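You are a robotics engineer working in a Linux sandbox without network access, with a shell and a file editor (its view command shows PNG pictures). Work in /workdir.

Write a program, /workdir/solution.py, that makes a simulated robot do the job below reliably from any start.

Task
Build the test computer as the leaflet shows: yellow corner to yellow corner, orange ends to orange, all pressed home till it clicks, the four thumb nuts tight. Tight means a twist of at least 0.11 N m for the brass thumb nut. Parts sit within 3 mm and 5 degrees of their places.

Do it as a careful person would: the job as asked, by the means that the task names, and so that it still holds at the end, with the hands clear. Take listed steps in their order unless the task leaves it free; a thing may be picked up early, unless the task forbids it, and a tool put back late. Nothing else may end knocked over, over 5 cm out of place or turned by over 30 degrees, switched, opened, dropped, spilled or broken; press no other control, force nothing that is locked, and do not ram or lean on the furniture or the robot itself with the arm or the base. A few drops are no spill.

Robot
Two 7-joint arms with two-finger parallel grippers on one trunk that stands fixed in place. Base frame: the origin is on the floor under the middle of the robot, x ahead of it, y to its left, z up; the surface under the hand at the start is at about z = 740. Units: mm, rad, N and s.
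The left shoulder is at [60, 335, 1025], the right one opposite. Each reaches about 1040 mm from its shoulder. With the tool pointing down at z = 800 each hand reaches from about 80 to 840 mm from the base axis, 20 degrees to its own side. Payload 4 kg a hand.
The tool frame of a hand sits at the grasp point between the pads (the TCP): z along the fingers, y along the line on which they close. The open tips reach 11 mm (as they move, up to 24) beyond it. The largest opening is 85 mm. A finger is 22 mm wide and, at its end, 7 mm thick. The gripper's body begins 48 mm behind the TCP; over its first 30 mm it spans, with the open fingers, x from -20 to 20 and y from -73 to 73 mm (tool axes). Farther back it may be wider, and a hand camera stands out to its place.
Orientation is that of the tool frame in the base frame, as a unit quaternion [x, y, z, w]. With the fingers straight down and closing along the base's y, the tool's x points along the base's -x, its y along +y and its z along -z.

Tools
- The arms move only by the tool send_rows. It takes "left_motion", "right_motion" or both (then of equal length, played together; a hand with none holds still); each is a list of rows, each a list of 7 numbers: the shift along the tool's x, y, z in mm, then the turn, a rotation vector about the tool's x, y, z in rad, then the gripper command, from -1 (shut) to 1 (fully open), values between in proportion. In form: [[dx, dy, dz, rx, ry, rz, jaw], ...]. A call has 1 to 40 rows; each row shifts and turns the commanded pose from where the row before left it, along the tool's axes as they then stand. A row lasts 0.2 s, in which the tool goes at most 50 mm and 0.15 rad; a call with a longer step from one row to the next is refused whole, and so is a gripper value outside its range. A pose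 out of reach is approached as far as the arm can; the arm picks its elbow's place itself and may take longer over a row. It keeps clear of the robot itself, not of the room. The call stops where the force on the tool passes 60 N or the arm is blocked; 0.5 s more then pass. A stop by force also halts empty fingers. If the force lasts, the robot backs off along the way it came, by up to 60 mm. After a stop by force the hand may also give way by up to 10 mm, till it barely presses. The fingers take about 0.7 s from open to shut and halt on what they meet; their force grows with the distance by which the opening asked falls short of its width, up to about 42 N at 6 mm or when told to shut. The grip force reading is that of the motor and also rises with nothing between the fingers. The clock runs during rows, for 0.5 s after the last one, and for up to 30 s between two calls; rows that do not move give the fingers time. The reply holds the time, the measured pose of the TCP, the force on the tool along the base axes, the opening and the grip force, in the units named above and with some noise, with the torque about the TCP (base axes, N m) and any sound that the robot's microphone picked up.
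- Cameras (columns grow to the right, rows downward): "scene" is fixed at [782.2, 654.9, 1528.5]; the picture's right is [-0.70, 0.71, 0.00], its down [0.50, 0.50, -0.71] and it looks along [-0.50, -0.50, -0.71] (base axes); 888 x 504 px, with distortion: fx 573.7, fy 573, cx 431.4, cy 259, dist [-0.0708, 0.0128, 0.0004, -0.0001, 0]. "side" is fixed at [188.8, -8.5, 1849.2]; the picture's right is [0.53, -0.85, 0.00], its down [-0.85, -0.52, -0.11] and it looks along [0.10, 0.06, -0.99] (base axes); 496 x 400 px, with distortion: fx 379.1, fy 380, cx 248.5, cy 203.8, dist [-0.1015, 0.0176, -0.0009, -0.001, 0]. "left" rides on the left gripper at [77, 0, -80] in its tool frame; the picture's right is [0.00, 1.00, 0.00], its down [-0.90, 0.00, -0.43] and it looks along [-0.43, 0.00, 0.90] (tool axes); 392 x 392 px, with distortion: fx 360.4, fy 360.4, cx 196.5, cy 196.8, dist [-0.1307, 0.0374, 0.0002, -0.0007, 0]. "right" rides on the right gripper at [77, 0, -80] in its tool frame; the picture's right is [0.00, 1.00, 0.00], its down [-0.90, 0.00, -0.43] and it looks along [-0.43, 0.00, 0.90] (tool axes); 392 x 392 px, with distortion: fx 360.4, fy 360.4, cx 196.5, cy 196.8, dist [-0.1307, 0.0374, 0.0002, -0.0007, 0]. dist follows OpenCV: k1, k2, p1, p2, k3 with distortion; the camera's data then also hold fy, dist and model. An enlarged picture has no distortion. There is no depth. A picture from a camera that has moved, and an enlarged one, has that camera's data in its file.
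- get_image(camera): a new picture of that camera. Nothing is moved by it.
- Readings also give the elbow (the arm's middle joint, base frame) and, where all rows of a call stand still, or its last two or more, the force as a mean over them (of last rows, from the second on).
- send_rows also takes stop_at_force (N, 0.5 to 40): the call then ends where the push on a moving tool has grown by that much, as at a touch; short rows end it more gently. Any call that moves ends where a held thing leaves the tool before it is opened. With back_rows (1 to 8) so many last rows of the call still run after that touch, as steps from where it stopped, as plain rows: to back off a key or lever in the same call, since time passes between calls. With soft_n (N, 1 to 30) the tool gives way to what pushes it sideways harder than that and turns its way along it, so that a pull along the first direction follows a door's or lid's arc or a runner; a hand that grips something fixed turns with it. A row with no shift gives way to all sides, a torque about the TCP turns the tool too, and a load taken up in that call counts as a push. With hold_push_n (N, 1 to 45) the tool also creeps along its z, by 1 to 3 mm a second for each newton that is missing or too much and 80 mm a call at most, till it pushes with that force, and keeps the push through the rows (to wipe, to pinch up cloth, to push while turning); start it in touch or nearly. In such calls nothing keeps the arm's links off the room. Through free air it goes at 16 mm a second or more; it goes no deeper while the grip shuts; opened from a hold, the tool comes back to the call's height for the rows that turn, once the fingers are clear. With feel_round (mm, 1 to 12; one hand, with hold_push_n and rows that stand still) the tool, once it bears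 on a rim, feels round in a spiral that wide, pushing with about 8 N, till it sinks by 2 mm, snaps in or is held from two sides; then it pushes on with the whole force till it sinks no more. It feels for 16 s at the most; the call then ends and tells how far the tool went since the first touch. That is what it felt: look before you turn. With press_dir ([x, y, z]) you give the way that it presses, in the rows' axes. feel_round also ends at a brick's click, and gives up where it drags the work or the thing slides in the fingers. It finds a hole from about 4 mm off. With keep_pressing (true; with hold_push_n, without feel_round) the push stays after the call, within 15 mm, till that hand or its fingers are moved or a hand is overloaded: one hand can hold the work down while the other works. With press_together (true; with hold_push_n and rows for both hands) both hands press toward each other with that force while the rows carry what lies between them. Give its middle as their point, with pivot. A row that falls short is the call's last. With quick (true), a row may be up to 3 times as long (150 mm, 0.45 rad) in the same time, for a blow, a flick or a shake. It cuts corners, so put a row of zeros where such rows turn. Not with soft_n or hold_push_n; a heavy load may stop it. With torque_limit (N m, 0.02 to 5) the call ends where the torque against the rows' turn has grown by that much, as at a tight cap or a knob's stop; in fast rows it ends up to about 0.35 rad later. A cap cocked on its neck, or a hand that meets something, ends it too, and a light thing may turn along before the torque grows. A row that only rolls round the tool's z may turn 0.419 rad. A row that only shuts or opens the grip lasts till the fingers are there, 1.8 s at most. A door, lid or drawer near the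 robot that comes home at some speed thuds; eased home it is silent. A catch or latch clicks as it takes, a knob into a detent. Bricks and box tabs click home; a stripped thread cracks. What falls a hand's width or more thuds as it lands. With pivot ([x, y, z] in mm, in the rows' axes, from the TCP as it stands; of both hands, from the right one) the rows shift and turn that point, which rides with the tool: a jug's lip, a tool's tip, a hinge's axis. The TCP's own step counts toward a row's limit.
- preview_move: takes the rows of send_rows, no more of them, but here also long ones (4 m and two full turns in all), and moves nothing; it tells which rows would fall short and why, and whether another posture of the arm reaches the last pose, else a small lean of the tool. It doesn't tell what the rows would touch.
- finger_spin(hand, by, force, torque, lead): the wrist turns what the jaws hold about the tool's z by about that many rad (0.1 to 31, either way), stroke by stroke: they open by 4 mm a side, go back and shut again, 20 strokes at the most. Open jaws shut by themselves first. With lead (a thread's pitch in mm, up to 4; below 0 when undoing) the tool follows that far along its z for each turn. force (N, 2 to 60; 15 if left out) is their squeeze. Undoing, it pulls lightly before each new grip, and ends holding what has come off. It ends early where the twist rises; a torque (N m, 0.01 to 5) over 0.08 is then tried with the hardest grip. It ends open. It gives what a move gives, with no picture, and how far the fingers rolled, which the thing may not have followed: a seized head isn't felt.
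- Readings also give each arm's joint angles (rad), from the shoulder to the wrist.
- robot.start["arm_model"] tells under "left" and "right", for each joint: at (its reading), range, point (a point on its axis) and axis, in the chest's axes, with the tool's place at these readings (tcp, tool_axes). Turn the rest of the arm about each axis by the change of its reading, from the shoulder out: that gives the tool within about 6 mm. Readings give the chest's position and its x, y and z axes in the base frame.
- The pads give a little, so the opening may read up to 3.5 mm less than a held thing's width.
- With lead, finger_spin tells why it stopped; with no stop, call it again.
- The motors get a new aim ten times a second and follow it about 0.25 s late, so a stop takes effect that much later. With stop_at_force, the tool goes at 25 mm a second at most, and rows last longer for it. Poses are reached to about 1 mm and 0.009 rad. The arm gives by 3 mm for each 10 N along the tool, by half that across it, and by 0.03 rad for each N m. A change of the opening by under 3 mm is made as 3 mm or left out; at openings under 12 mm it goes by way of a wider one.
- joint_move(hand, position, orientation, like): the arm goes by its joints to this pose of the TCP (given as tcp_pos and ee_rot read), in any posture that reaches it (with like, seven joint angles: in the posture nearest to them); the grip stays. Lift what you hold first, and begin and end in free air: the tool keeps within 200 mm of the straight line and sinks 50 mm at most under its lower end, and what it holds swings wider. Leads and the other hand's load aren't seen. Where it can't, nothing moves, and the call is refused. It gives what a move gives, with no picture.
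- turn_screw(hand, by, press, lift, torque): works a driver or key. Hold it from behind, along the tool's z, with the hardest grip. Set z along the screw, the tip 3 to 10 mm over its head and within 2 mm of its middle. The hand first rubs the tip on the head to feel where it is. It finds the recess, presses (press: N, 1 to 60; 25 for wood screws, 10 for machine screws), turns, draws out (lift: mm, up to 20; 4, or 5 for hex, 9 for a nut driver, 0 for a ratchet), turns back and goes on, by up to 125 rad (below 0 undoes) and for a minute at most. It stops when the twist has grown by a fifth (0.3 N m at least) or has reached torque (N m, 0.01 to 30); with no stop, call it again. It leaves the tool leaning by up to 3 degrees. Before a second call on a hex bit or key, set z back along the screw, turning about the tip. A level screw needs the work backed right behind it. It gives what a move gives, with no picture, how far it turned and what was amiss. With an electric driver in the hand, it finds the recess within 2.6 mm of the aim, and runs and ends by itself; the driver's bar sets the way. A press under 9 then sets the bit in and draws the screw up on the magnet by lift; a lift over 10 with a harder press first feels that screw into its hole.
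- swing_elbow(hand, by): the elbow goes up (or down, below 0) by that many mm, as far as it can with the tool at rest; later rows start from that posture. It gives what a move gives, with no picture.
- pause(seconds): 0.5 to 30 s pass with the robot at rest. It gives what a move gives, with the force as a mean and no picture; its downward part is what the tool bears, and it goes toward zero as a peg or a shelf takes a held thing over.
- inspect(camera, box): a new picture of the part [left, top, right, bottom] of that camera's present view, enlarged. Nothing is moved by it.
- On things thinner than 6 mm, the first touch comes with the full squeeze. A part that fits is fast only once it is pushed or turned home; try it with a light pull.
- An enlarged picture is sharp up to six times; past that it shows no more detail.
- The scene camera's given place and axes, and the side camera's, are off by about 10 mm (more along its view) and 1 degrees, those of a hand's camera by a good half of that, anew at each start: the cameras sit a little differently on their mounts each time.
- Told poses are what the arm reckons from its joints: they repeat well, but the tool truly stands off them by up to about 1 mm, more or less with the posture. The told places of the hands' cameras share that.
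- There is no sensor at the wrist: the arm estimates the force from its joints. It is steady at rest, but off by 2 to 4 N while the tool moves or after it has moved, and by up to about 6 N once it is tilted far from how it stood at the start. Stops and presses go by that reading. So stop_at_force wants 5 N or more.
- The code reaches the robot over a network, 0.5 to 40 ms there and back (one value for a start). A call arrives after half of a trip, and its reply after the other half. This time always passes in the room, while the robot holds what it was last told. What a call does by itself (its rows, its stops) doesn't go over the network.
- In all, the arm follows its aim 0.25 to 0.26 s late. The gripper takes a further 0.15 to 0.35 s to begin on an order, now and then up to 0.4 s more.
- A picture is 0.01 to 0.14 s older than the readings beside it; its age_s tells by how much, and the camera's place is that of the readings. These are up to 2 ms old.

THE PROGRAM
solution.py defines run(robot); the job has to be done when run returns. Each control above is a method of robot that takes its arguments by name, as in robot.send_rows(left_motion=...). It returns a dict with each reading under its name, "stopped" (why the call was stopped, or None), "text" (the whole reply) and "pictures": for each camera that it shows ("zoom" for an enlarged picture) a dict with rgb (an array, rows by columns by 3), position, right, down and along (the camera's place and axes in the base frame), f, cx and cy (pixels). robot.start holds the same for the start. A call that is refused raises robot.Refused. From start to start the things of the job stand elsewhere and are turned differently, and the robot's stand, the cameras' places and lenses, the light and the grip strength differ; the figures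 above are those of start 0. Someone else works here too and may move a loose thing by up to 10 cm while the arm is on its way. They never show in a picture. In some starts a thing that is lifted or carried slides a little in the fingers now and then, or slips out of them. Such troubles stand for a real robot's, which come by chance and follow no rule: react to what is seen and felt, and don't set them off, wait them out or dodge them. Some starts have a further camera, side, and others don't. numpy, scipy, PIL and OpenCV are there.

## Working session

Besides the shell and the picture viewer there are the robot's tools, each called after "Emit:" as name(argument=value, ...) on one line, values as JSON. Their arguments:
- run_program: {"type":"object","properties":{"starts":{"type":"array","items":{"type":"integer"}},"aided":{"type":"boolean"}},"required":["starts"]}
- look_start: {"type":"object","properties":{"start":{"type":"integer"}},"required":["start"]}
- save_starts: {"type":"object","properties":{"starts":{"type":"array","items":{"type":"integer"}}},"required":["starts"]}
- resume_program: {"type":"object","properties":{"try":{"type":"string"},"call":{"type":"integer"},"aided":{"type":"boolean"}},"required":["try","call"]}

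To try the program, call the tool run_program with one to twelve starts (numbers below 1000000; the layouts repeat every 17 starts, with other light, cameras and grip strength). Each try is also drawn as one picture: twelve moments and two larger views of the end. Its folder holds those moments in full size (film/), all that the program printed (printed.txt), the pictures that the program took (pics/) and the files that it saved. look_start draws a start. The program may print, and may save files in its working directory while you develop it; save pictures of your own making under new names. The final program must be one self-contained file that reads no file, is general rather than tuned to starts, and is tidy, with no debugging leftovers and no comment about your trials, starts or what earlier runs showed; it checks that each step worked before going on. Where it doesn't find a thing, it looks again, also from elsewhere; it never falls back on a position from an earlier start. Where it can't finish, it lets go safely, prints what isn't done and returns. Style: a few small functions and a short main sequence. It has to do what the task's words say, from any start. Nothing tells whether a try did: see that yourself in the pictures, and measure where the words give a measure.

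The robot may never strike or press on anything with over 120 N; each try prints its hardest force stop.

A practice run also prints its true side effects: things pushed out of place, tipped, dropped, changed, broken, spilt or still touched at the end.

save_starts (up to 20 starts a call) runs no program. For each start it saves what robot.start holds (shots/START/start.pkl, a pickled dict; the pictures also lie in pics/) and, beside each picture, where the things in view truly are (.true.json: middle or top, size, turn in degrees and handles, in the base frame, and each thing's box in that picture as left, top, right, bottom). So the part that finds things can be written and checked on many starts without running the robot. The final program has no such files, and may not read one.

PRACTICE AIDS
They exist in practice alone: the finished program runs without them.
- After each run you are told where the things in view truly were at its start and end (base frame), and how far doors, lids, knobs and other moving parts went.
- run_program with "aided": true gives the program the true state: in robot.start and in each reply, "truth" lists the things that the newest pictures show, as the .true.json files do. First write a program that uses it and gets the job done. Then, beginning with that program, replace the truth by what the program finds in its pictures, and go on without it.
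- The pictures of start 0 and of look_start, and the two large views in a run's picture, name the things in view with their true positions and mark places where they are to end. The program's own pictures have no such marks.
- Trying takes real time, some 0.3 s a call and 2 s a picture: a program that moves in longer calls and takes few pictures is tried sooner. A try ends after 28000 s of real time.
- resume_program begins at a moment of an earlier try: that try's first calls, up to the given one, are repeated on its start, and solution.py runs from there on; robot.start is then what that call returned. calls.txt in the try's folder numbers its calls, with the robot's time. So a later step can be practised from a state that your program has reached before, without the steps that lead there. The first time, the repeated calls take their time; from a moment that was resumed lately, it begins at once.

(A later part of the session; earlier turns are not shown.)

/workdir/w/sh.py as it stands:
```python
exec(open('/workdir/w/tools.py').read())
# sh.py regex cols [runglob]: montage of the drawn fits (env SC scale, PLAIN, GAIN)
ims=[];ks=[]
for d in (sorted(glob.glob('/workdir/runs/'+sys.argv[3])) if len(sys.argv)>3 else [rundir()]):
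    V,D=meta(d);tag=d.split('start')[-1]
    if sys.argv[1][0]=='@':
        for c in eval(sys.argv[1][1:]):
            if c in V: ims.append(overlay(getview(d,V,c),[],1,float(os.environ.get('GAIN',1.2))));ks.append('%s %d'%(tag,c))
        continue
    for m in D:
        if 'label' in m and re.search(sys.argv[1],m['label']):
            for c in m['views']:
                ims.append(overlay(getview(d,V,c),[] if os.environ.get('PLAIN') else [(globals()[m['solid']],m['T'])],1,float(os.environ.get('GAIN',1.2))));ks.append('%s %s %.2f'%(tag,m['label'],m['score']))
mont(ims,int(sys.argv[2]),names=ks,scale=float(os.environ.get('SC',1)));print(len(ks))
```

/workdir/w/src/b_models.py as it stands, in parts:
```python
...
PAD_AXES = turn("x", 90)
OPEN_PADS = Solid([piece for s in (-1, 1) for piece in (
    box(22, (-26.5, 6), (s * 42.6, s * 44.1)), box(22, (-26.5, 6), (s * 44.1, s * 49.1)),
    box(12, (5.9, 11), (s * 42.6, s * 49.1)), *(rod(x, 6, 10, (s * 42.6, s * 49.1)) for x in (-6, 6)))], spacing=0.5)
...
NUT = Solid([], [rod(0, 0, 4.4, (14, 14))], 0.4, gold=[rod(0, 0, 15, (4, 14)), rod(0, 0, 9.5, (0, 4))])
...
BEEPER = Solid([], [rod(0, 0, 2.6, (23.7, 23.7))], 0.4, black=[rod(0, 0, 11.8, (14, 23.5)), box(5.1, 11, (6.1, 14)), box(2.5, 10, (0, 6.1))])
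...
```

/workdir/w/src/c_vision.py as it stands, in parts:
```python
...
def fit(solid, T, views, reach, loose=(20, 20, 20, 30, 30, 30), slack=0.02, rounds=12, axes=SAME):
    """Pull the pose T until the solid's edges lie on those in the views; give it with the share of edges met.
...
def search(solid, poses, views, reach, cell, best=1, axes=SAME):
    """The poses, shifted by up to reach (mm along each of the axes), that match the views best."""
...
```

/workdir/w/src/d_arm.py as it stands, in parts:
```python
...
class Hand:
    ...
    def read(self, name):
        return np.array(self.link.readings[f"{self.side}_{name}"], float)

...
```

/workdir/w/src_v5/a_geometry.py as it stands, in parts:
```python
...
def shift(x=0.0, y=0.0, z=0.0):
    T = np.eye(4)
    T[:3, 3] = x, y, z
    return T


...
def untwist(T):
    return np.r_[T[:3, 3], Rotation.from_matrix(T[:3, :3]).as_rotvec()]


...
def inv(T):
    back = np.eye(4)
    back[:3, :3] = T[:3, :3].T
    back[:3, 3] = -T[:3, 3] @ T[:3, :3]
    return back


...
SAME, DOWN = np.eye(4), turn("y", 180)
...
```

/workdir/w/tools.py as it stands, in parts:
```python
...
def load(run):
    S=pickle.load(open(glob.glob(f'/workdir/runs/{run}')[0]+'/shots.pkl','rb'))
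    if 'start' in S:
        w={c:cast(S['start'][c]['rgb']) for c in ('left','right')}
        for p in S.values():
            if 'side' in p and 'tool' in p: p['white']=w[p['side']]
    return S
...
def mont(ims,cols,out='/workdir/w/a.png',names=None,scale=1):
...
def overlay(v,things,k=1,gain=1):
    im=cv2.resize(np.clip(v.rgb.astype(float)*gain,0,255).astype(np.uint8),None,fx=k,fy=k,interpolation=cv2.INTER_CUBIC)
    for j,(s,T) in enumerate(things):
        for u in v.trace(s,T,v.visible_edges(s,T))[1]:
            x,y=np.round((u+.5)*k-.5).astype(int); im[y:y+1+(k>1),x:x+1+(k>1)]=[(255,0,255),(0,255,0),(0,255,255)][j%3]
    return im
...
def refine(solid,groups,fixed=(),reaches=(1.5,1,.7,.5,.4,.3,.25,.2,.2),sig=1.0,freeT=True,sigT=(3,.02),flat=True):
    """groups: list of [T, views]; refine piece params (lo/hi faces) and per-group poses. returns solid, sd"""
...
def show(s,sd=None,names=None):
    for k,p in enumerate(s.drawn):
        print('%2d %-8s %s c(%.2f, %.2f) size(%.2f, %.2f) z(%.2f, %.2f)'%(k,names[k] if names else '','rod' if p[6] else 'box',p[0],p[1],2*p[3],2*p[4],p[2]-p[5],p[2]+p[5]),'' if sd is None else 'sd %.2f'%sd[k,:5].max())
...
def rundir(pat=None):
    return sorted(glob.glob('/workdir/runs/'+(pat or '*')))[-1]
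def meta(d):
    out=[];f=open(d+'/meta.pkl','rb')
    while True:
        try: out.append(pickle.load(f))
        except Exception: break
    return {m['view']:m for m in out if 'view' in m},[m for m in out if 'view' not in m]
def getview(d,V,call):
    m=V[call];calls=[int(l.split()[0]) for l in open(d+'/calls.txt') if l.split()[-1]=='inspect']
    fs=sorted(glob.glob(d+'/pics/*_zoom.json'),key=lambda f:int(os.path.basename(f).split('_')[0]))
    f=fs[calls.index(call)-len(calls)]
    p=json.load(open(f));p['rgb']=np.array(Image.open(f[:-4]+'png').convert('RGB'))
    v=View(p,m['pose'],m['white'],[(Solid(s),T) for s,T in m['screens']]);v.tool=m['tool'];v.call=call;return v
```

```bash
cd /workdir; for d in runs/026_*; do echo "== $d"; python3 - $d <<'E'
import sys,re
name='';out={}
for l in open(sys.argv[1]+'/log.txt'):
    if 'CHECKPOINT' in l: name=l.split('before')[1].split('call')[0].strip()[:9]; out[name]=[]
    elif 'feel place' in l:
        z=float(re.search(r'short by \[([^]]*)\]',l)[1].split()[2]); f=int(l.split('feel place')[1].split()[0]); out[name].append('t%d:%.1f'%(f,z-(8 if f<20 else 15)))
    elif 'feel_round' in l: out[name].append('R'+re.search(r'first touch: (\[[^]]*\])',l)[1].replace(' ','') if 'first touch' in l else 'R?')
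    elif 'heard snap' in l: out[name].append('SNAP')
    elif 'feel press' in l: out[name].append('press')
    elif 'plan ' in l and 'TROUBLE' not in l: out[name].append('|'+('g'+l.split()[-1] if 'ready' in l else 'D'))
for k,v in out.items():
    if k[:2] not in('0 ','4 '): print(' ',k,' '.join(v)[:230])
E
done
```

```text
== runs/026_start26
  1 thumb n |g0 t7:0.1
  2 thumb n |g0 |g0 t7:8.3 |g0 t7:0.5
  3 thumb n |g0 t7:8.9 t7:9.5 |g0 |D |D |g30 |g50 t7:5.8 |g50 t7:6.6 t7:0.5
  5 socket  |g0 t11:2.2 t26:-1.5 SNAP press
  6 chipset |g0 t11:3.0 SNAP t26:-2.4
  7 wireles |g0 |g30
== runs/026_start28
  1 thumb n |g10 t7:-0.1
  2 thumb n |g10 t7:-0.1
  3 thumb n |g10 t7:0.2
  5 socket  |g0 t11:1.7 t26:-2.1 SNAP press
  6 chipset |g10 t11:3.5 R[0.3,0.2,-0.2] SNAP press
  7 wireles |D |D |g40 t11:5.7 SNAP R[-0.6,2.7,-5.8]
  8 securit |g0 t11:3.9 SNAP R[0.8,1.0,-3.8]
  9 beeper  |D |g50 t11:7.3 R[-9.0,-0.6,-3.8] |g30 |D
== runs/026_start29
  1 thumb n |g0 t7:-0.3
  2 thumb n |g0 t7:-0.6
  3 thumb n |g0 t7:0.0
  5 socket  |g0 t11:1.5 t26:-1.2 SNAP press
  6 chipset |g10 t11:2.1 SNAP t26:-1.6
  7 wireles |D |g40 t11:2.6 SNAP t26:-3.0
  8 securit |g0 t11:3.5 R[-0.5,1.0,-0.7] SNAP press
  9 beeper  |g30 t11:5.9 SNAP R[0.8,0.1,-6.2]
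  10 boot s |g0 |g0 t11:9.2 SNAP R[-0.3,-0.2,-7.4]
  11 memory |g0 t11:4.8 SNAP R[0.0,1.4,-5.3]
  12 memory |g0 t11:4.5 SNAP R[0.6,1.6,-4.8]
  13 tower  |g0 t11:1.2 SNAP t26:-1.3
  14 cooler |g0 t11:1.7 SNAP t26:-1.2
  15 video  |g0 t11:7.0 R[0.3,0.2,-0.7] t11:7.7 R[0.3,0.3,-0.4] |g0 t11:7.1 R[0.6,0.3,-0.4] t11:7.9 R[0.7,0.2,-0.4] |g10 t11:7.5 R[0.2,-0.1,-0.7] t11:7.1 R[-0.2,-0.4,-0.4] |g10 t11:7.2 R[0.4,0.3,-0.6] t11:9.5 R[0.4,0.5,-0.4] |g20 t11:6.8 R[0.
== runs/026_start31
  1 thumb n |g0 t7:-0.7
  2 thumb n |g10 t7:-0.6
  3 thumb n |g30 t7:3.8 t7:-0.3
  5 socket  |g0 t11:0.9 t26:-1.6 SNAP press
  6 chipset |g10 t11:2.2 SNAP t26:-1.4
  7 wireles |D |D |D |g0 |g0 t11:5.6 SNAP R[-0.4,-0.4,-5.1]
  8 securit |g10 t11:6.3 SNAP R[-0.3,-0.5,-5.5]
  9 beeper  |D |g50 t11:5.6 R[3.8,1.9,-2.9] |g50 |D
== runs/026_start32
  1 thumb n |g0 t7:-0.4
  2 thumb n |g0 t7:-0.1
  3 thumb n |g10 |g10 t7:-0.2
  5 socket  |g0 t11:1.1 SNAP t26:-1.3
  6 chipset |g20 |D |g10 |g10 t11:2.1 SNAP t26:-2.7
  7 wireles |D |g30 t11:4.1 R[-0.1,1.3,-1.5] SNAP press
  8 securit |g20 t11:4.4 SNAP R[-2.1,-1.0,-4.1]
  9 beeper  |D |g60 t11:5.7 SNAP R[-1.1,-0.2,-9.0]
  10 boot s |g10 t11:5.2 SNAP R[-0.3,0.7,-4.8]
  11 memory |g0 t11:4.6 R[0.7,-1.4,-2.1] SNAP press
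  12 memory |g0 t11:5.0 R[-1.3,1.4,-3.2] SNAP press
  13 tower  |g50 t11:0.9 SNAP t26:-1.3
  14 cooler |g0 t11:1.9 SNAP t26:-1.4
  15 video  |g0 t11:7.7 R[0.3,0.4,-1.0] t11:8.3 R[0.6,0.6,-0.5] |g10 t11:7.3 R[0.0,-0.3,-1.2] t11:7.3 R[0.3,0.4,-0.9] |g0 t11:8.1 R[0.4,0.4,-1.2] t11:7.0 SNAP R[-0.6,-1.1,-5.2]
  16 thumb  |g10 t7:-0.3
== runs/026_start35
  1 thumb n |g1 t7:-0.1
  2 thumb n |g9 t7:-1.5
  3 thumb n |D |g40 t7:0.0
  5 socket  |g1 t11:0.6 t26:-3.2 SNAP press
  6 chipset |g1 t11:1.5 SNAP t26:-2.2
  7 wireles |g1 t11:4.3 R[-1.0,-1.2,-1.0] SNAP press
  8 securit |g11 t11:6.8 SNAP R[0.1,-1.3,-5.8]
  9 beeper  |D |D |D |g1 t11:1.5 SNAP t26:-2.3
  10 boot s |g21 t11:4.7 SNAP R[0.0,-0.3,-5.0]
  11 memory |g1 t11:4.2 R[-0.4,2.8,-3.2] SNAP press
  12 memory |g1 |g1 t11:4.4 R[-0.3,-1.5,-4.0] SNAP press
  13 tower  |g20 |g20 |g30 t11:1.0 SNAP t26:-1.3
  14 cooler |g1 t11:2.1 SNAP t26:-3.0
  15 video  |g1 |g1 t11:9.0 R[0.0,1.3,-1.7] t11:8.8 R[0.9,0.0,-0.9] t11:8.4 R[0.8,0.3,-0.9] t11:8.6 R[-0.4,-0.7,-0.8] t11:9.5 R[0.1,1.1,-1.5] t11:9.2 R[0.6,1.1,-1.0] t11:9.5 R[0.1,1.4,-1.7] t11:8.7 R[1.5,0.2,-1.3] t11:8.3 R[-0.4,-0.6,-0.6]
== runs/026_start38
  1 thumb n |g0 t7:-0.9
  2 thumb n |g0 t7:-1.0
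  3 thumb n |g10 t7:-0.4
  5 socket  |g0 t11:1.2 t26:-3.4 SNAP press
  6 chipset |g30 t11:1.3 SNAP t26:-1.1
  7 wireles |g40 t11:4.9 SNAP R[-1.5,2.6,-6.1]
  8 securit |g20 t11:7.1 SNAP R[-0.3,-2.9,-6.1]
  9 beeper  |D |g40 SNAP t11:1.2
  10 boot s |g10 t11:5.0 SNAP R[0.6,-1.0,-4.8]
  11 memory |g0 t11:4.2 R[0.5,0.4,-3.0] SNAP press
  12 memory |g0 t11:4.4 R[0.2,-1.6,-1.9] press press |g0 |D |g0 |g0 |D |D |D |D |D
== runs/026_start67
  1 thumb n |g0 t7:-0.9
  2 thumb n |D |g30 |g30 |g30 |g30 |g30 |g40 |g30 |g40 t7:0.1
  3 thumb n |g0 t7:-0.5
  5 socket  |g0 t11:1.5 t26:-2.4 SNAP press
  6 chipset |g50 t11:1.5 SNAP t26:-1.5
  7 wireles |g30 t11:6.0 SNAP R[-0.4,1.3,-5.6]
  8 securit |g10 t11:6.1 SNAP R[1.1,-1.0,-6.3]
  9 beeper  |D |g30 |g30 |g30 |g30 |g30 |g30 |g30 |g30 |g30 |g30
```

```bash
cd /workdir; sed -n '/before 2 thumb/,/before 4/p' runs/026_start26/log.txt | grep -v "watch" | cut -c1-150 | head -90
```

```text
[311 405 c47] CHECKPOINT before 2 thumb nut call 311 MB 244
[315 410 c47]   plan thumb nut [-172.1  279.8  -34.6] tilt 1 ready slant 1 right cost 5.3 w 16 open 30/30 slant at goal 0
[318 416 c47]   refit grasp NUT moved [-0.2 -0.3 -0. ] [0.1 0.1 0. ] score 0.42
[323 423 c47]   grasped thumb nut width 15.7 of 16.0
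[326 427 c48]     STOPPED send_rows stopped in row 5 (right hand): the held thing left the tool; the commanded pose is now the measured one
[326 427 c48]   TROUBLE send the thumb nut has left the fingers
[343 454 c53]   recognise thumb nut gold 240 [-101.  248.] 3 views 0.41 L 0.6 [-101.5  249.2  -23.4] tilt 0 mid [447.7  15.6 762. ]
[343 454 c54]   plan thumb nut [-101.5  249.2  -23.4] tilt 0 ready slant 0 right cost 4.6 w 16 open 30/30 slant at goal 0
[347 468 c54]   refit grasp NUT moved [ 2.4  1.  -0. ] [ 0.5 -0.  -0.1] score 0.3
[352 475 c54]   grasped thumb nut width 15.7 of 16.0
[357 480 c54]   refit check_hold NUT moved [ 0.8 -0.   0. ] [-0.4  2.4  0.3] score 0.44
[358 480 c54]   refit aim STUD moved [0.7 0.  0. ] [-0.  0.  0.] score 0.53
[363 486 c54]     feel place 7 True short by [-0.1 -0.4 16.3] F [-0.4  1.1  0.7]
[364 488 c54]   TROUBLE place the thumb nut stays 8.3 mm off its seat
[365 490 c54]     STOPPED send_rows stopped in row 6 (right hand): the held thing left the tool; the commanded pose is now the measured one
[365 490 c54]   TROUBLE send the thumb nut has left the fingers
[381 511 c57]   recognise thumb nut gold 140 [-55.  31.] 3 views 0.11 L 0.3 [-47.3  25.3  -5.3] tilt 61 mid [ 495.5 -208.4  776.5]
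[397 534 c58]   recognise thumb nut gold 205 [-24. 191.] 3 views 0.63 L 1 [-28.9 206.3 -26. ] tilt 2 mid [520.2 -27.1 759.4]
[397 534 c59]   plan thumb nut [-28.9 206.3 -26. ] tilt 2 ready slant 2 right cost 4.5 w 16 open 30/30 slant at goal 0
[401 542 c59]   refit grasp NUT moved [ 0.7  1.  -0. ] [ 0.2 -0.6  0.4] score 0.53
[406 550 c59]   grasped thumb nut width 16.0 of 16.0
[411 556 c59]   refit check_hold NUT moved [-0. -0.  0.] [ 0.3  1.2 -0.2] score 0.59
[412 556 c59]   refit aim STUD moved [1.  0.6 0. ] [0. 0. 0.] score 0.64
[417 563 c59]     feel place 7 True short by [-0.2 -0.6  8.5] F [-0.8 -0.6  0.6]
[417 563 c59]   release thumb nut [85.8 96.   5.6] tilt 0 F [-0.8 -0.6  0.6] w 16.0
[420 567 c59]   placed, clicked True
[421 568 c59] CHECKPOINT before 3 thumb nut call 421 MB 244
[424 573 c60]   plan thumb nut [-87.5 397.9 -23.3] tilt 0 ready slant 0 left cost 5.7 w 16 open 30/30 slant at goal 0
[431 588 c60]   refit grasp NUT moved [ 0.3  0.7 -0. ] [-0.3  0.1  0. ] score 0.56
[436 596 c60]   grasped thumb nut width 15.7 of 16.0
[441 602 c60]   refit check_hold NUT moved [-0. -0. -0.] [-0.2 -0.5  0.1] score 0.65
[442 602 c60]   refit aim STUD moved [2.8 1.6 0. ] [-0.  0.  0.] score 0.48
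[447 608 c60]     feel place 7 True short by [ 0.4 -0.6 16.9] F [0.3 1.3 0.5]
[448 609 c60]   TROUBLE place the thumb nut stays 8.9 mm off its seat
[451 611 c60]   refit check_hold NUT moved [ 0. -0. -0.] [-0.  0.  0.] score 0.65
[452 611 c61]   TROUBLE travel the other arm is in the way
[452 611 c61]   TROUBLE travel no free way for the right arm
[452 611 c62]   TROUBLE travel no free way for the right arm
[452 611 c62]   survey check_hold got 0 of 2
[452 611 c62]   side check 1 views 0.68 [ 0.7 -0.  -0.7] [0.6 0.4 0. ]
[455 615 c62]   refit check_hold NUT moved [-0.  0. -0.] [-0.4 -0.   0.3] score 0.7
[456 615 c62]   refit aim STUD moved [3.  1.5 0. ] [-0.  0.  0.] score 0.52
[461 621 c62]     feel place 7 True short by [ 0.4  0.2 17.5] F [-1.1  1.2  0.3]
[462 622 c62]   TROUBLE place the thumb nut stays 9.5 mm off its seat
[465 631 c62]     feel set_down 7 True short by [-0.3  0.1  1.6] F [ 1.4 -0.9  1. ]
[465 631 c62]   release thumb nut [-87.8 397.9 -22.7] tilt 0 F [ 1.4 -0.9  1. ] w 15.7
[487 662 c68]   recognise thumb nut gold 248 [-88. 404.] 3 views 0.4 L 0.6 [-87.9 397.6 -23.3] tilt 1 mid [461.5 164.1 762.1]
[487 662 c68]   plan thumb nut [-87.9 397.6 -23.3] tilt 1 ready slant 1 left cost 6.4 w 16 open 30/30 slant at goal 0
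[491 674 c68]   refit grasp NUT moved [ 0.1  1.1 -0. ] [-0.1 -0.2  0. ] score 0.55
[496 681 c68]   grasped thumb nut width 15.7 of 16.0
[497 683 c68]   TROUBLE send the thumb nut has left the fingers
[515 709 c73]   recognise thumb nut gold 117 [-92. 416.] 3 views 0.5 L 1 [-91.3 408.2 -25.9] tilt 90 mid [457.9 181.6 752.6]
[515 709 c78]   plan thumb nut [-91.3 408.2 -25.9] tilt 90 DETOUR slant 11 left cost 5.7 w 16 open 30/30 slant at goal 11
[518 722 c78]   refit grasp NUT moved [-0.5 -0.2  0. ] [-0.2 -0.   0.8] score 0.4
[523 731 c78]     STOPPED send_rows stopped in row 1 (left hand): the held thing left the tool; the commanded pose is now the measured one
[526 734 c78]   TROUBLE grasp the fingers missed the thumb nut
[544 760 c83]   recognise thumb nut gold 114 [-92. 417.] 3 views 0.48 L 1 [-90.6 409.1 -26.1] tilt 90 mid [458.7 182.5 752.4]
[544 760 c87]   plan thumb nut [-90.6 409.1 -26.1] tilt 90 DETOUR slant 11 left cost 5.9 w 16 open 30/30 slant at goal 11
[547 773 c87]   refit grasp NUT moved [ 0.1 -0.1  0. ] [-0.2 -0.   1.5] score 0.36
[551 779 c87]     feel grasp 9 True short by [-0.7 -0.8  4.3] F [0.3 1.  1.6]
[555 786 c87]     feel grasp 9 True short by [ 0.1 -0.8  4.2] F [0.3 0.8 1.4]
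[560 793 c87]   grasped thumb nut width 15.1 of 16.0
[564 803 c87]     feel set_down 7 False short by [-0.3  0.   3. ] F [-1.1  1.   5.3]
[564 803 c87]   release thumb nut [-35.5 265.  -15.4] tilt 89 F [-1.1  1.   5.3] w 15.1
[581 826 c92]   recognise thumb nut gold 151 [-49. 268.] 3 views 0.44 L 1 [-39.8 269.4 -14.8] tilt 90 mid [504.5  30.8 763.6]
[581 826 c93]   plan thumb nut [-39.8 269.4 -14.8] tilt 90 ready slant 60 left cost 13.0 w 16 open 30/30 slant at goal 30
[585 839 c93]   refit grasp NUT moved [-4.  -4.1 -0. ] [ 0.6 -0.6 -0.2] score 0.39
[588 844 c93]     STOPPED send_rows stopped in row 1 (left hand): the held thing left the tool; the commanded pose is now the measured one
[591 848 c93]   TROUBLE grasp the fingers missed the thumb nut
[611 878 c99]   recognise thumb nut gold 184 [ -5. 281.] 3 views 0.26 L 1 [ -3.5 287.2 -26.4] tilt 14 mid [544.1  53.2 758.8]
[620 893 c101]   recognise thumb nut gold 63 [-55.  29.] 3 views 0.17 L 1 [-41.8  24.8   1.7] tilt 76 mid [ 500.3 -208.3  781.8]
[642 922 c103]   recognise thumb nut gold 109 [-157. -259.] 3 views 0.16 L 1 [-166.  -254.5  -16.2] tilt 120 mid [ 387.9 -485.3  758.7]
[667 951 c109]   recognise thumb nut gold 187 [-18. 288.] 3 views 0.47 L 1 [ -3.5 280.7 -15.3] tilt 90 mid [542.8  53.4 763.1]
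[667 951 c110]   plan thumb nut [ -3.5 280.7 -15.3] tilt 90 ready slant 40 right cost 18.9 w 16 open 30/30 slant at goal 50
[671 967 c111]   refit grasp NUT moved [ 0.5  0.1 -0. ] [-0.5 -0.2 -0.9] score 0.4
[676 974 c111]   grasped thumb nut width 15.7 of 16.0
[682 984 c111]   refit check_hold NUT moved [ 0.4 -0.2  0. ] [-0.1  0.6  1.6] score 0.37
[683 984 c111]   refit aim STUD moved [ 0.5  0.1 -0.2] [-0. -0. -0.] score 0.41
[688 990 c111]     feel place 7 True short by [ 0.7  0.4 13.8] F [ 1.8 -1.2  2. ]
[689 991 c111]   TROUBLE place the thumb nut stays 5.8 mm off its seat
[692 1001 c111]     feel set_down 7 False short by [-0.1  0.6  1.3] F [-0.9 -1.9  3.4]
[692 1001 c111]   release thumb nut [ -3.6 281.3 -15. ] tilt 90 F [-0.9 -1.9  3.4] w 15.7
[712 1031 c117]   recognise thumb nut gold 178 [ -7. 281.] 3 views 0.4 L 1 [ -3.5 281.1 -16.8] tilt 91 mid [542.5  53.7 761.5]
[712 1031 c117]   plan thumb nut [ -3.5 281.1 -16.8] tilt 91 ready slant 43 right cost 21.3 w 16 open 30/30 slant at goal 50
[715 1040 c118]   refit grasp NUT moved [ 1.3  0.2 -0. ] [ 0.5  0.2 -1.4] score 0.53
[720 1048 c118]   grasped thumb nut width 16.0 of 16.0
[726 1058 c118]   refit check_hold NUT moved [-0.4  0.1  0. ] [ 0.   0.5 -0.8] score 0.51
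[727 1058 c118]   refit aim STUD moved [ 0.7  0.9 -0.5] [-0.  0. -0.] score 0.46
[732 1065 c118]     feel place 7 True short by [ 0.2  0.4 14.6] F [ 1.2 -1.   3. ]
[733 1066 c118]   TROUBLE place the thumb nut stays 6.6 mm off its seat
```

```bash
cd /workdir; for d in runs/026_*; do echo "== $d"; grep -E "\] mount|\] kit|leaflet|confirm mainboard" $d/log.txt | cut -c1-100; done; python3 w/sh.py '@range(1,16)' 6 026_start26
```

```text
== runs/026_start26
[3 1 c1] mount left [ 2.3 -4.6  4.3  0.3 -0.2  0.6] 0.5
[6 3 c2] mount right [-3.9  6.3 16.1 -0.2  0.9 -0.6] 0.53
[21 25 c4] kit [ 548.8 -233.7  778.4   -0.    -0.    -0.1]
[28 35 c4] leaflet LEAFLET_STAND [216.8 -92.2 -37. ] [  5.2 -70.    1.1] 0.63
[36 52 c6] confirm mainboard [-0.2  1.   0.4 -0.5 -0.5  0.1] 0.58
[282 363 c45] confirm mainboard [-0.3 -0.4  0.1  0.1 -0.1  0.3] 0.65
== runs/026_start28
[3 1 c1] mount left [ 1.3 -0.6 -2.6 -0.2 -0.1 -0.2] 0.58
[6 3 c2] mount right [ 0.6  1.9 -2.3 -0.   0.  -0.6] 0.6
[20 24 c4] kit [398.  116.8 777.7   0.   -0.    0.1]
[26 31 c5] leaflet LEAFLET_STAND [225.4  95.  -33. ] [ -1.1 -43.7  -0.2] 0.63
[33 38 c6] confirm mainboard [ 0.7  0.6  0.1  0.1 -0.   0. ] 0.67
[230 274 c35] confirm mainboard [-0.3  0.2  0.1 -0.1  0.   0.2] 0.64
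== runs/026_start29
[3 1 c1] mount left [ 3.5  3.6  0.  -0.1  0.1  0.6] 0.56
[6 3 c2] mount right [ 2.2  5.3  4.7 -0.5  0.1 -0.6] 0.6
[19 21 c4] kit [ 548.2 -333.1  777.9   -0.    -0.    -0.1]
[25 29 c4] leaflet LEAFLET_STAND [229.4  69.5 -37.6] [  1.5 -64.5   3.4] 0.66
[32 37 c6] confirm mainboard [ 0.1  0.3  0.   0.1 -0.  -0. ] 0.65
[242 313 c34] confirm mainboard [-0.4  0.6  0.2 -0.  -0.  -0. ] 0.68
== runs/026_start31
[3 1 c1] mount left [ 0.5  4.  -6.1 -0.1  0.1 -0. ] 0.59
[6 3 c2] mount right [-2.3  3.3  2.6 -0.1 -0.1 -0.4] 0.54
[20 25 c4] kit [398.3  16.9 778.2   0.   -0.    0. ]
[26 34 c5] leaflet LEAFLET_STAND [259.3 -73.8 -39.9] [ 12.6 -67.   -0.7] 0.46
[32 40 c6] confirm mainboard [ 0.2  0.5  0.   0.1 -0.1  0. ] 0.63
[224 270 c31] confirm mainboard [-0.   0.2  0.  -0.1 -0.  -0.1] 0.64
== runs/026_start32
[3 1 c1] mount left [-4.4  4.2 -4.7  0.1  0.2  0.5] 0.58
[6 3 c2] mount right [ -2.9   2.1 -12.4   0.5  -0.2  -0.5] 0.6
[19 21 c4] kit [397.9 -32.8 778.4  -0.    0.    0.1]
[25 30 c5] leaflet LEAFLET_STAND [234.3  27.4 -38.3] [  4.2 -66.2   0.6] 0.85
[32 40 c6] confirm mainboard [ 0.4  0.  -0.1  0.1  0.1  0.1] 0.62
[339 438 c72] confirm mainboard [ 0.4 -0.9 -0.1 -0.1  0.  -0.1] 0.63
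== runs/026_start35
[3 1 c1] mount left [ 1.1 -0.9 -2.   0.3 -0.3  0.4] 0.51
[6 3 c2] mount right [ 3.3  2.5 -2.1  0.1 -0.1 -0.3] 0.6
[23 32 c4] kit [398.   17.6 778.4   0.   -0.   -0. ]
[29 40 c4] leaflet LEAFLET_STAND [230.4 -29.5 -38.3] [ -1.6 -66.6   0.1] 0.63
[38 53 c6] confirm mainboard [ 0.4  0.7 -0.   0.  -0.1  0.1] 0.51
[237 302 c45] confirm mainboard [-0.8  0.3 -0.1  0.7 -0.  -0. ] 0.51
== runs/026_start38
[3 1 c1] mount left [ 0.1 -0.5 -4.2  0.1 -0.1 -0. ] 0.55
[6 3 c2] mount right [ 1.5  2.6  4.1  0.3 -0.6  0.5] 0.59
[18 18 c4] kit [397.7 -32.  777.9   0.   -0.    0.1]
[24 27 c4] leaflet LEAFLET_STAND [229.2   5.7 -33.5] [ -1.  -67.2  -0.1] 0.62
[31 38 c6] confirm mainboard [0.1 0.4 0.  0.1 0.2 0.1] 0.6
[243 299 c49] confirm mainboard [ 0.7 -0.3 -0.   0.1 -0.2 -0.1] 0.65
== runs/026_start67
[3 1 c1] mount left [ 1.9  4.7 -3.4 -0.4 -0.7  0.4] 0.57
[6 3 c2] mount right [-5.4 -4.8  4.2 -0.1  0.6 -0. ] 0.56
[18 19 c4] kit [398.2 -82.6 778.4   0.    0.    0.1]
[24 28 c4] leaflet LEAFLET_STAND [241.9 -98.1 -42.6] [  8.2 -63.9  -4. ] 0.77
[31 38 c6] confirm mainboard [ 0.1  0.2 -0.1  0.3  0.   0. ] 0.62
[231 284 c34] confirm mainboard [ 0.  -0.  -0.1 -0.1  0.   0. ] 0.6
6
```

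View /workdir/w/a.png

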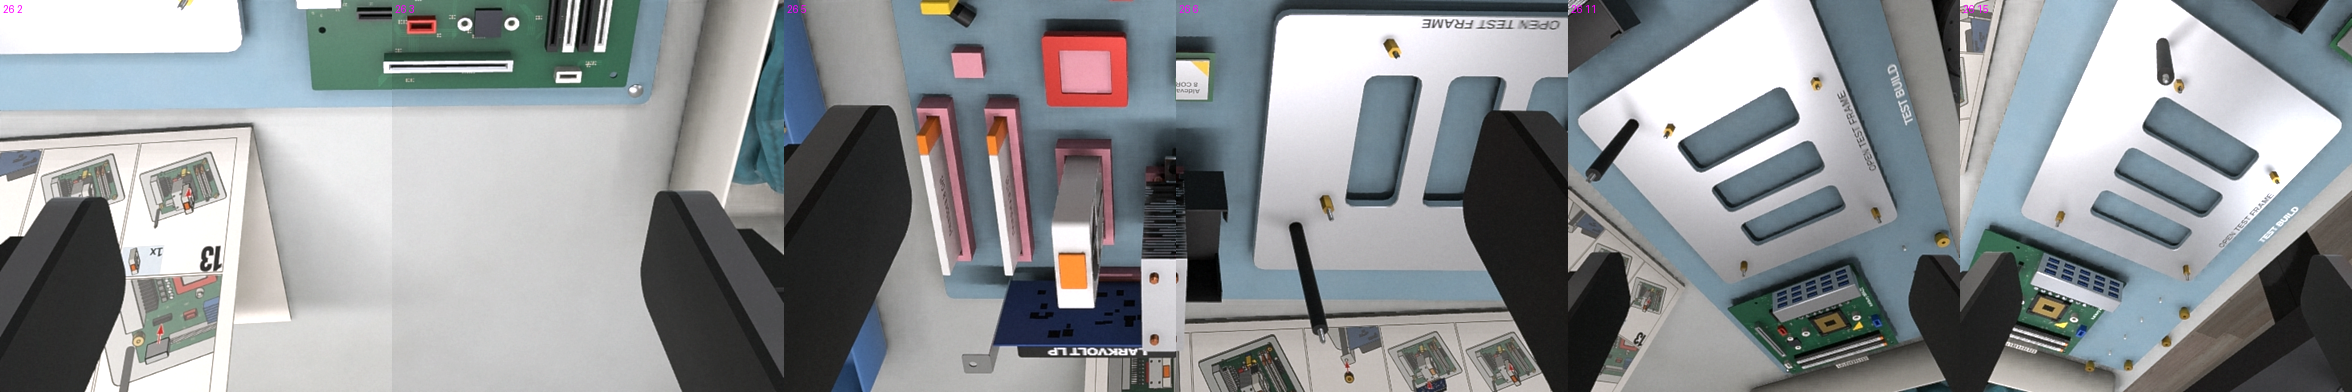

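```bash
cd /workdir; SC=0.75 python3 w/sh.py '^(343|487|581)_recog|^(347|357|358|441|442|585|682|683|726)_' 6 026_start26
```

```text
18
```

View /workdir/w/a.png

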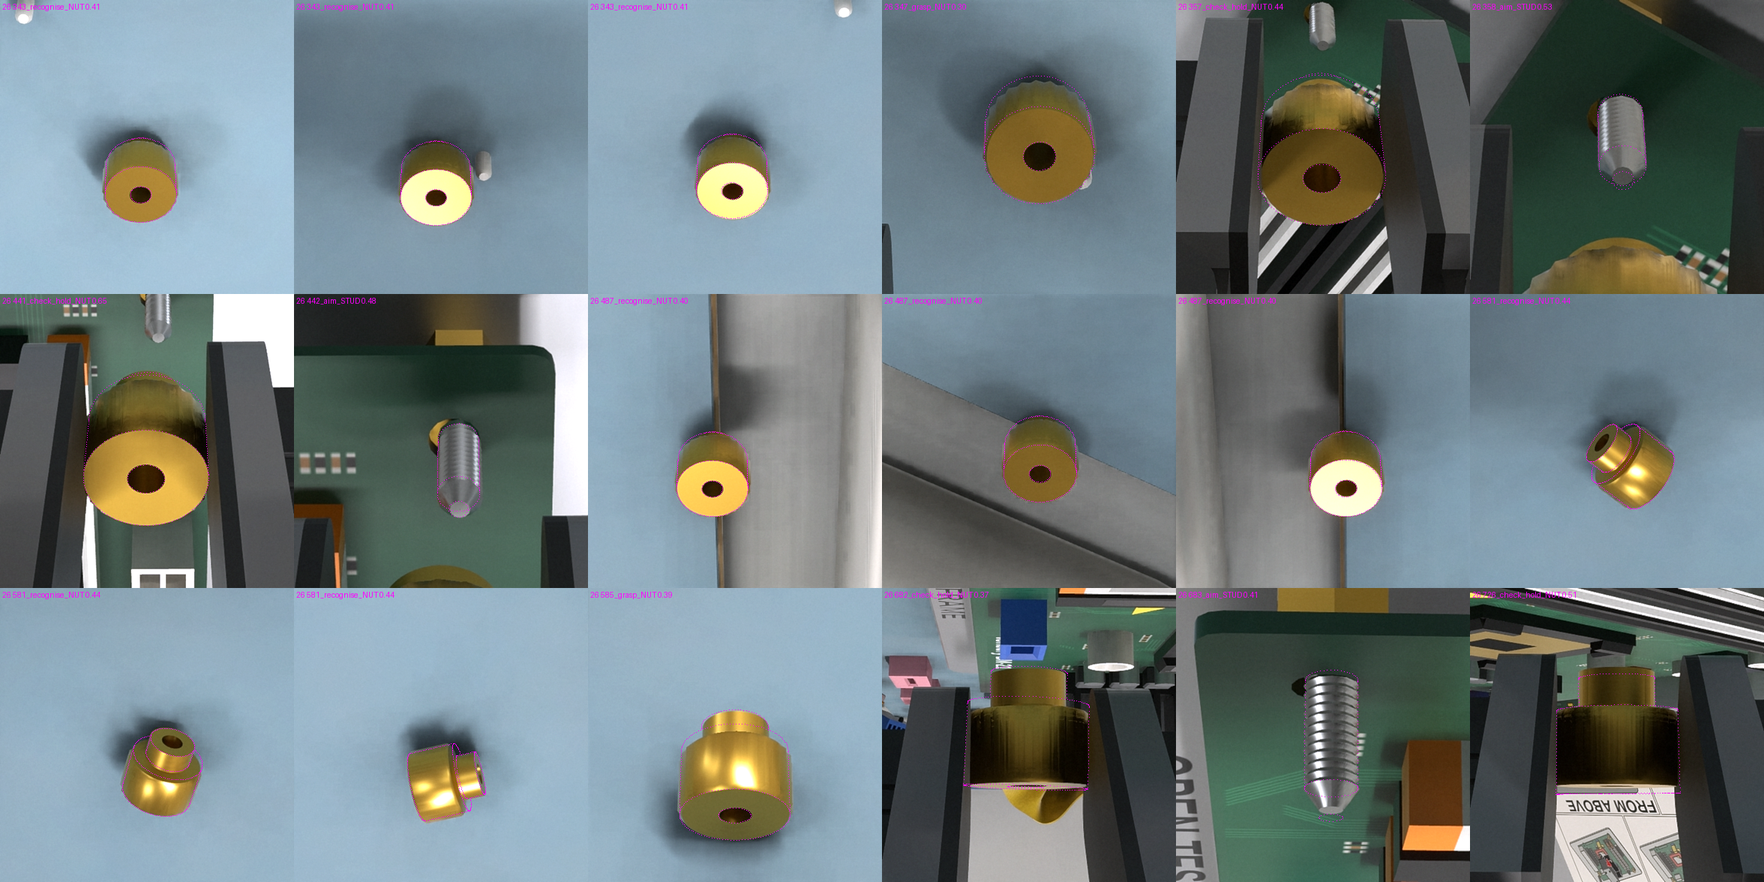

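```bash
cd /workdir; cat > w/t25.py <<'E'
exec(open('/workdir/w/tools.py').read())
import gzip
def mounts(d):
    st=pickle.load(gzip.open(sorted(glob.glob(d+'/state_*'))[0])); return [h['mount'] for h in st['hands']]
if __name__=='__main__':
    d=rundir('026_start26'); V,D=meta(d); M=mounts(d); ims=[]
    for c,m in ((2,M[0]),(3,M[0]),(5,M[1]),(6,M[1])):
        v=getview(d,V,c); v.pose=m; ims.append(overlay(v,[(OPEN_PADS,PAD_AXES)],2,2.0))
    mont(ims,4,scale=.6)
    vs=[getview(d,V,c) for c in (2,3)]
    for v in vs: v.pose=SAME
    for dz in (-6,-4,-2,0,2,4,6):
        T,sc=fit(OPEN_PADS,inv(shift(z=dz)@M[0])@PAD_AXES,vs,1,(10,10,10,2,2,2),0.001,16); m=PAD_AXES@inv(T)
        print(dz,'%.2f'%sc,m[:3,3]-M[0][:3,3],np.degrees(untwist(inv(M[0])@m)[3:]))
E
python3 w/t25.py
```

```text
-6 0.39 [-0.08 -0.11 -5.03] [ 0.08 -0.01 -0.11]
-4 0.40 [-0.05  0.09 -4.75] [ 0.04 -0.01  0.07]
-2 0.50 [-0.01  0.02 -0.02] [ 0.01 -0.01  0.  ]
0 0.50 [-0.03  0.04 -0.03] [ 0.02 -0.02  0.01]
2 0.50 [-0.03  0.04 -0.03] [ 0.02 -0.01  0.01]
4 0.56 [-0.01 -0.02  5.03] [0.01 0.01 0.  ]
6 0.56 [-0.01 -0.02  5.03] [0.01 0.01 0.  ]
```

View /workdir/w/a.png

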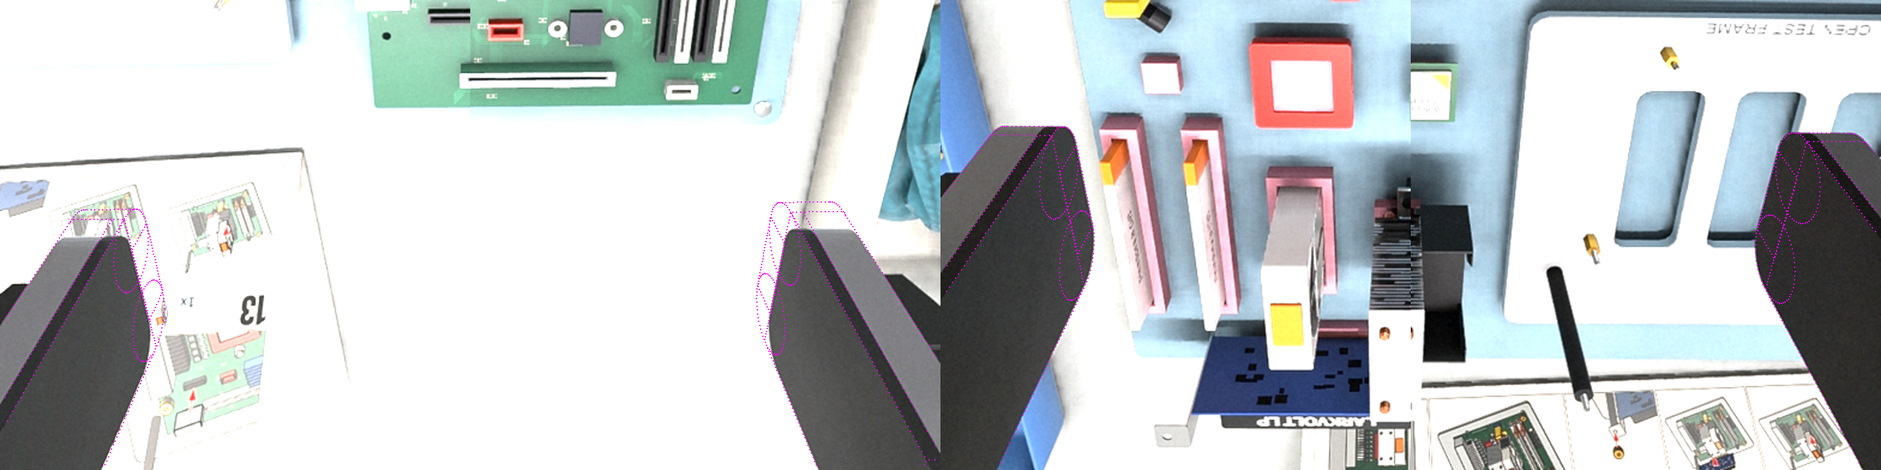

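```bash
cd /workdir; cat > w/t26.py <<'E'
exec(open('/workdir/w/t25.py').read().split("if __name__")[0])
for d in sorted(glob.glob('/workdir/runs/02[346]_*')):
    V,D=meta(d); M=mounts(d); out=[]
    for side,m in zip(('left','right'),M):
        cs=[c for c in V if V[c]['radius']==26 and V[c]['side']==side and c<30][-2:]
        vs=[getview(d,V,c) for c in cs]
        for v in vs: v.pose=SAME
        out.append(' '.join('%.2f'%fit(OPEN_PADS,inv(m)@PAD_AXES@shift(y=dz),vs,1,(10,10,10,2,2,2),0.001,16)[1] for dz in (-5,0,5)))
    print(d[-7:],*out,sep=' | ')
for name,solid in (('NUT',NUT),('BEEPER',BEEPER)):
    groups=[]
    for d in sorted(glob.glob('/workdir/runs/02[346]_*')):
        if d.endswith('t26'): continue
        V,D=meta(d)
        for m in D:
            if 'label' in m and 'recognise_'+name in m['label'] and m['score']>.42 and (abs(m['T'][2,2])<.3 or len(groups)%3==0) and len(groups)<14:
                groups.append([m['T'],[getview(d,V,c) for c in m['views']]])
    # each view has its own pose
    G=[[fit(solid,T,[v],1,(1,1,1,1,1,1),0.001)[0],[v]] for T,vs in groups for v in vs]
    s,sd=refine(solid,G,reaches=(1.2,1,.7,.5,.4,.3,.3),sigT=(.5,.01)); print(name,len(G),sum(abs(g[0][2,2])<.3 for g in G)); show(s,sd)
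    ims=[overlay(g[1][0],[(s,g[0])],1,1.3)[90:300,90:300] for g in G[:9]]; globals()['I'+name]=ims
mont(INUT+IBEEPER,9)
E
python3 w/t26.py
```

```text
start18 | 0.38 0.56 0.40 | 0.42 0.61 0.41
start23 | 0.32 0.51 0.42 | 0.41 0.62 0.44
start27 | 0.43 0.56 0.43 | 0.43 0.58 0.45
start17 | 0.36 0.53 0.39 | 0.42 0.59 0.41
start19 | 0.40 0.60 0.40 | 0.42 0.55 0.39
start20 | 0.38 0.53 0.44 | 0.42 0.57 0.44
start21 | 0.40 0.57 0.45 | 0.43 0.57 0.43
start22 | 0.39 0.54 0.42 | 0.45 0.62 0.44
start24 | 0.41 0.56 0.44 | 0.43 0.57 0.47
start25 | 0.41 0.55 0.43 | 0.38 0.54 0.42
start26 | 0.56 0.50 0.39 | 0.33 0.53 0.47
start28 | 0.44 0.58 0.45 | 0.44 0.60 0.42
start29 | 0.39 0.56 0.38 | 0.42 0.60 0.42
start31 | 0.41 0.59 0.42 | 0.38 0.54 0.38
start32 | 0.39 0.58 0.40 | 0.39 0.60 0.40
start35 | 0.40 0.51 0.39 | 0.45 0.60 0.45
start38 | 0.41 0.55 0.40 | 0.45 0.59 0.43
start67 | 0.40 0.57 0.40 | 0.41 0.56 0.47
NUT 42 30
 0          rod c(-0.02, -0.03) size(14.98, 14.98) z(4.97, 13.96) sd 0.11
 1          rod c(0.00, -0.03) size(9.55, 9.55) z(-0.02, 4.46) sd 0.11
 2          rod c(-0.02, -0.03) size(4.27, 4.27) z(13.98, 13.98) sd 0.11
BEEPER 42 39
 0          rod c(-0.02, -0.04) size(11.65, 11.65) z(14.01, 23.37) sd 0.11
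 1          box c(-0.06, -0.16) size(5.07, 10.98) z(6.26, 14.10) sd 0.11
 2          box c(-0.04, -0.14) size(2.62, 9.95) z(0.10, 6.26) sd 0.11
 3          rod c(-0.08, -0.20) size(2.58, 2.58) z(23.78, 23.78) sd 0.13
```

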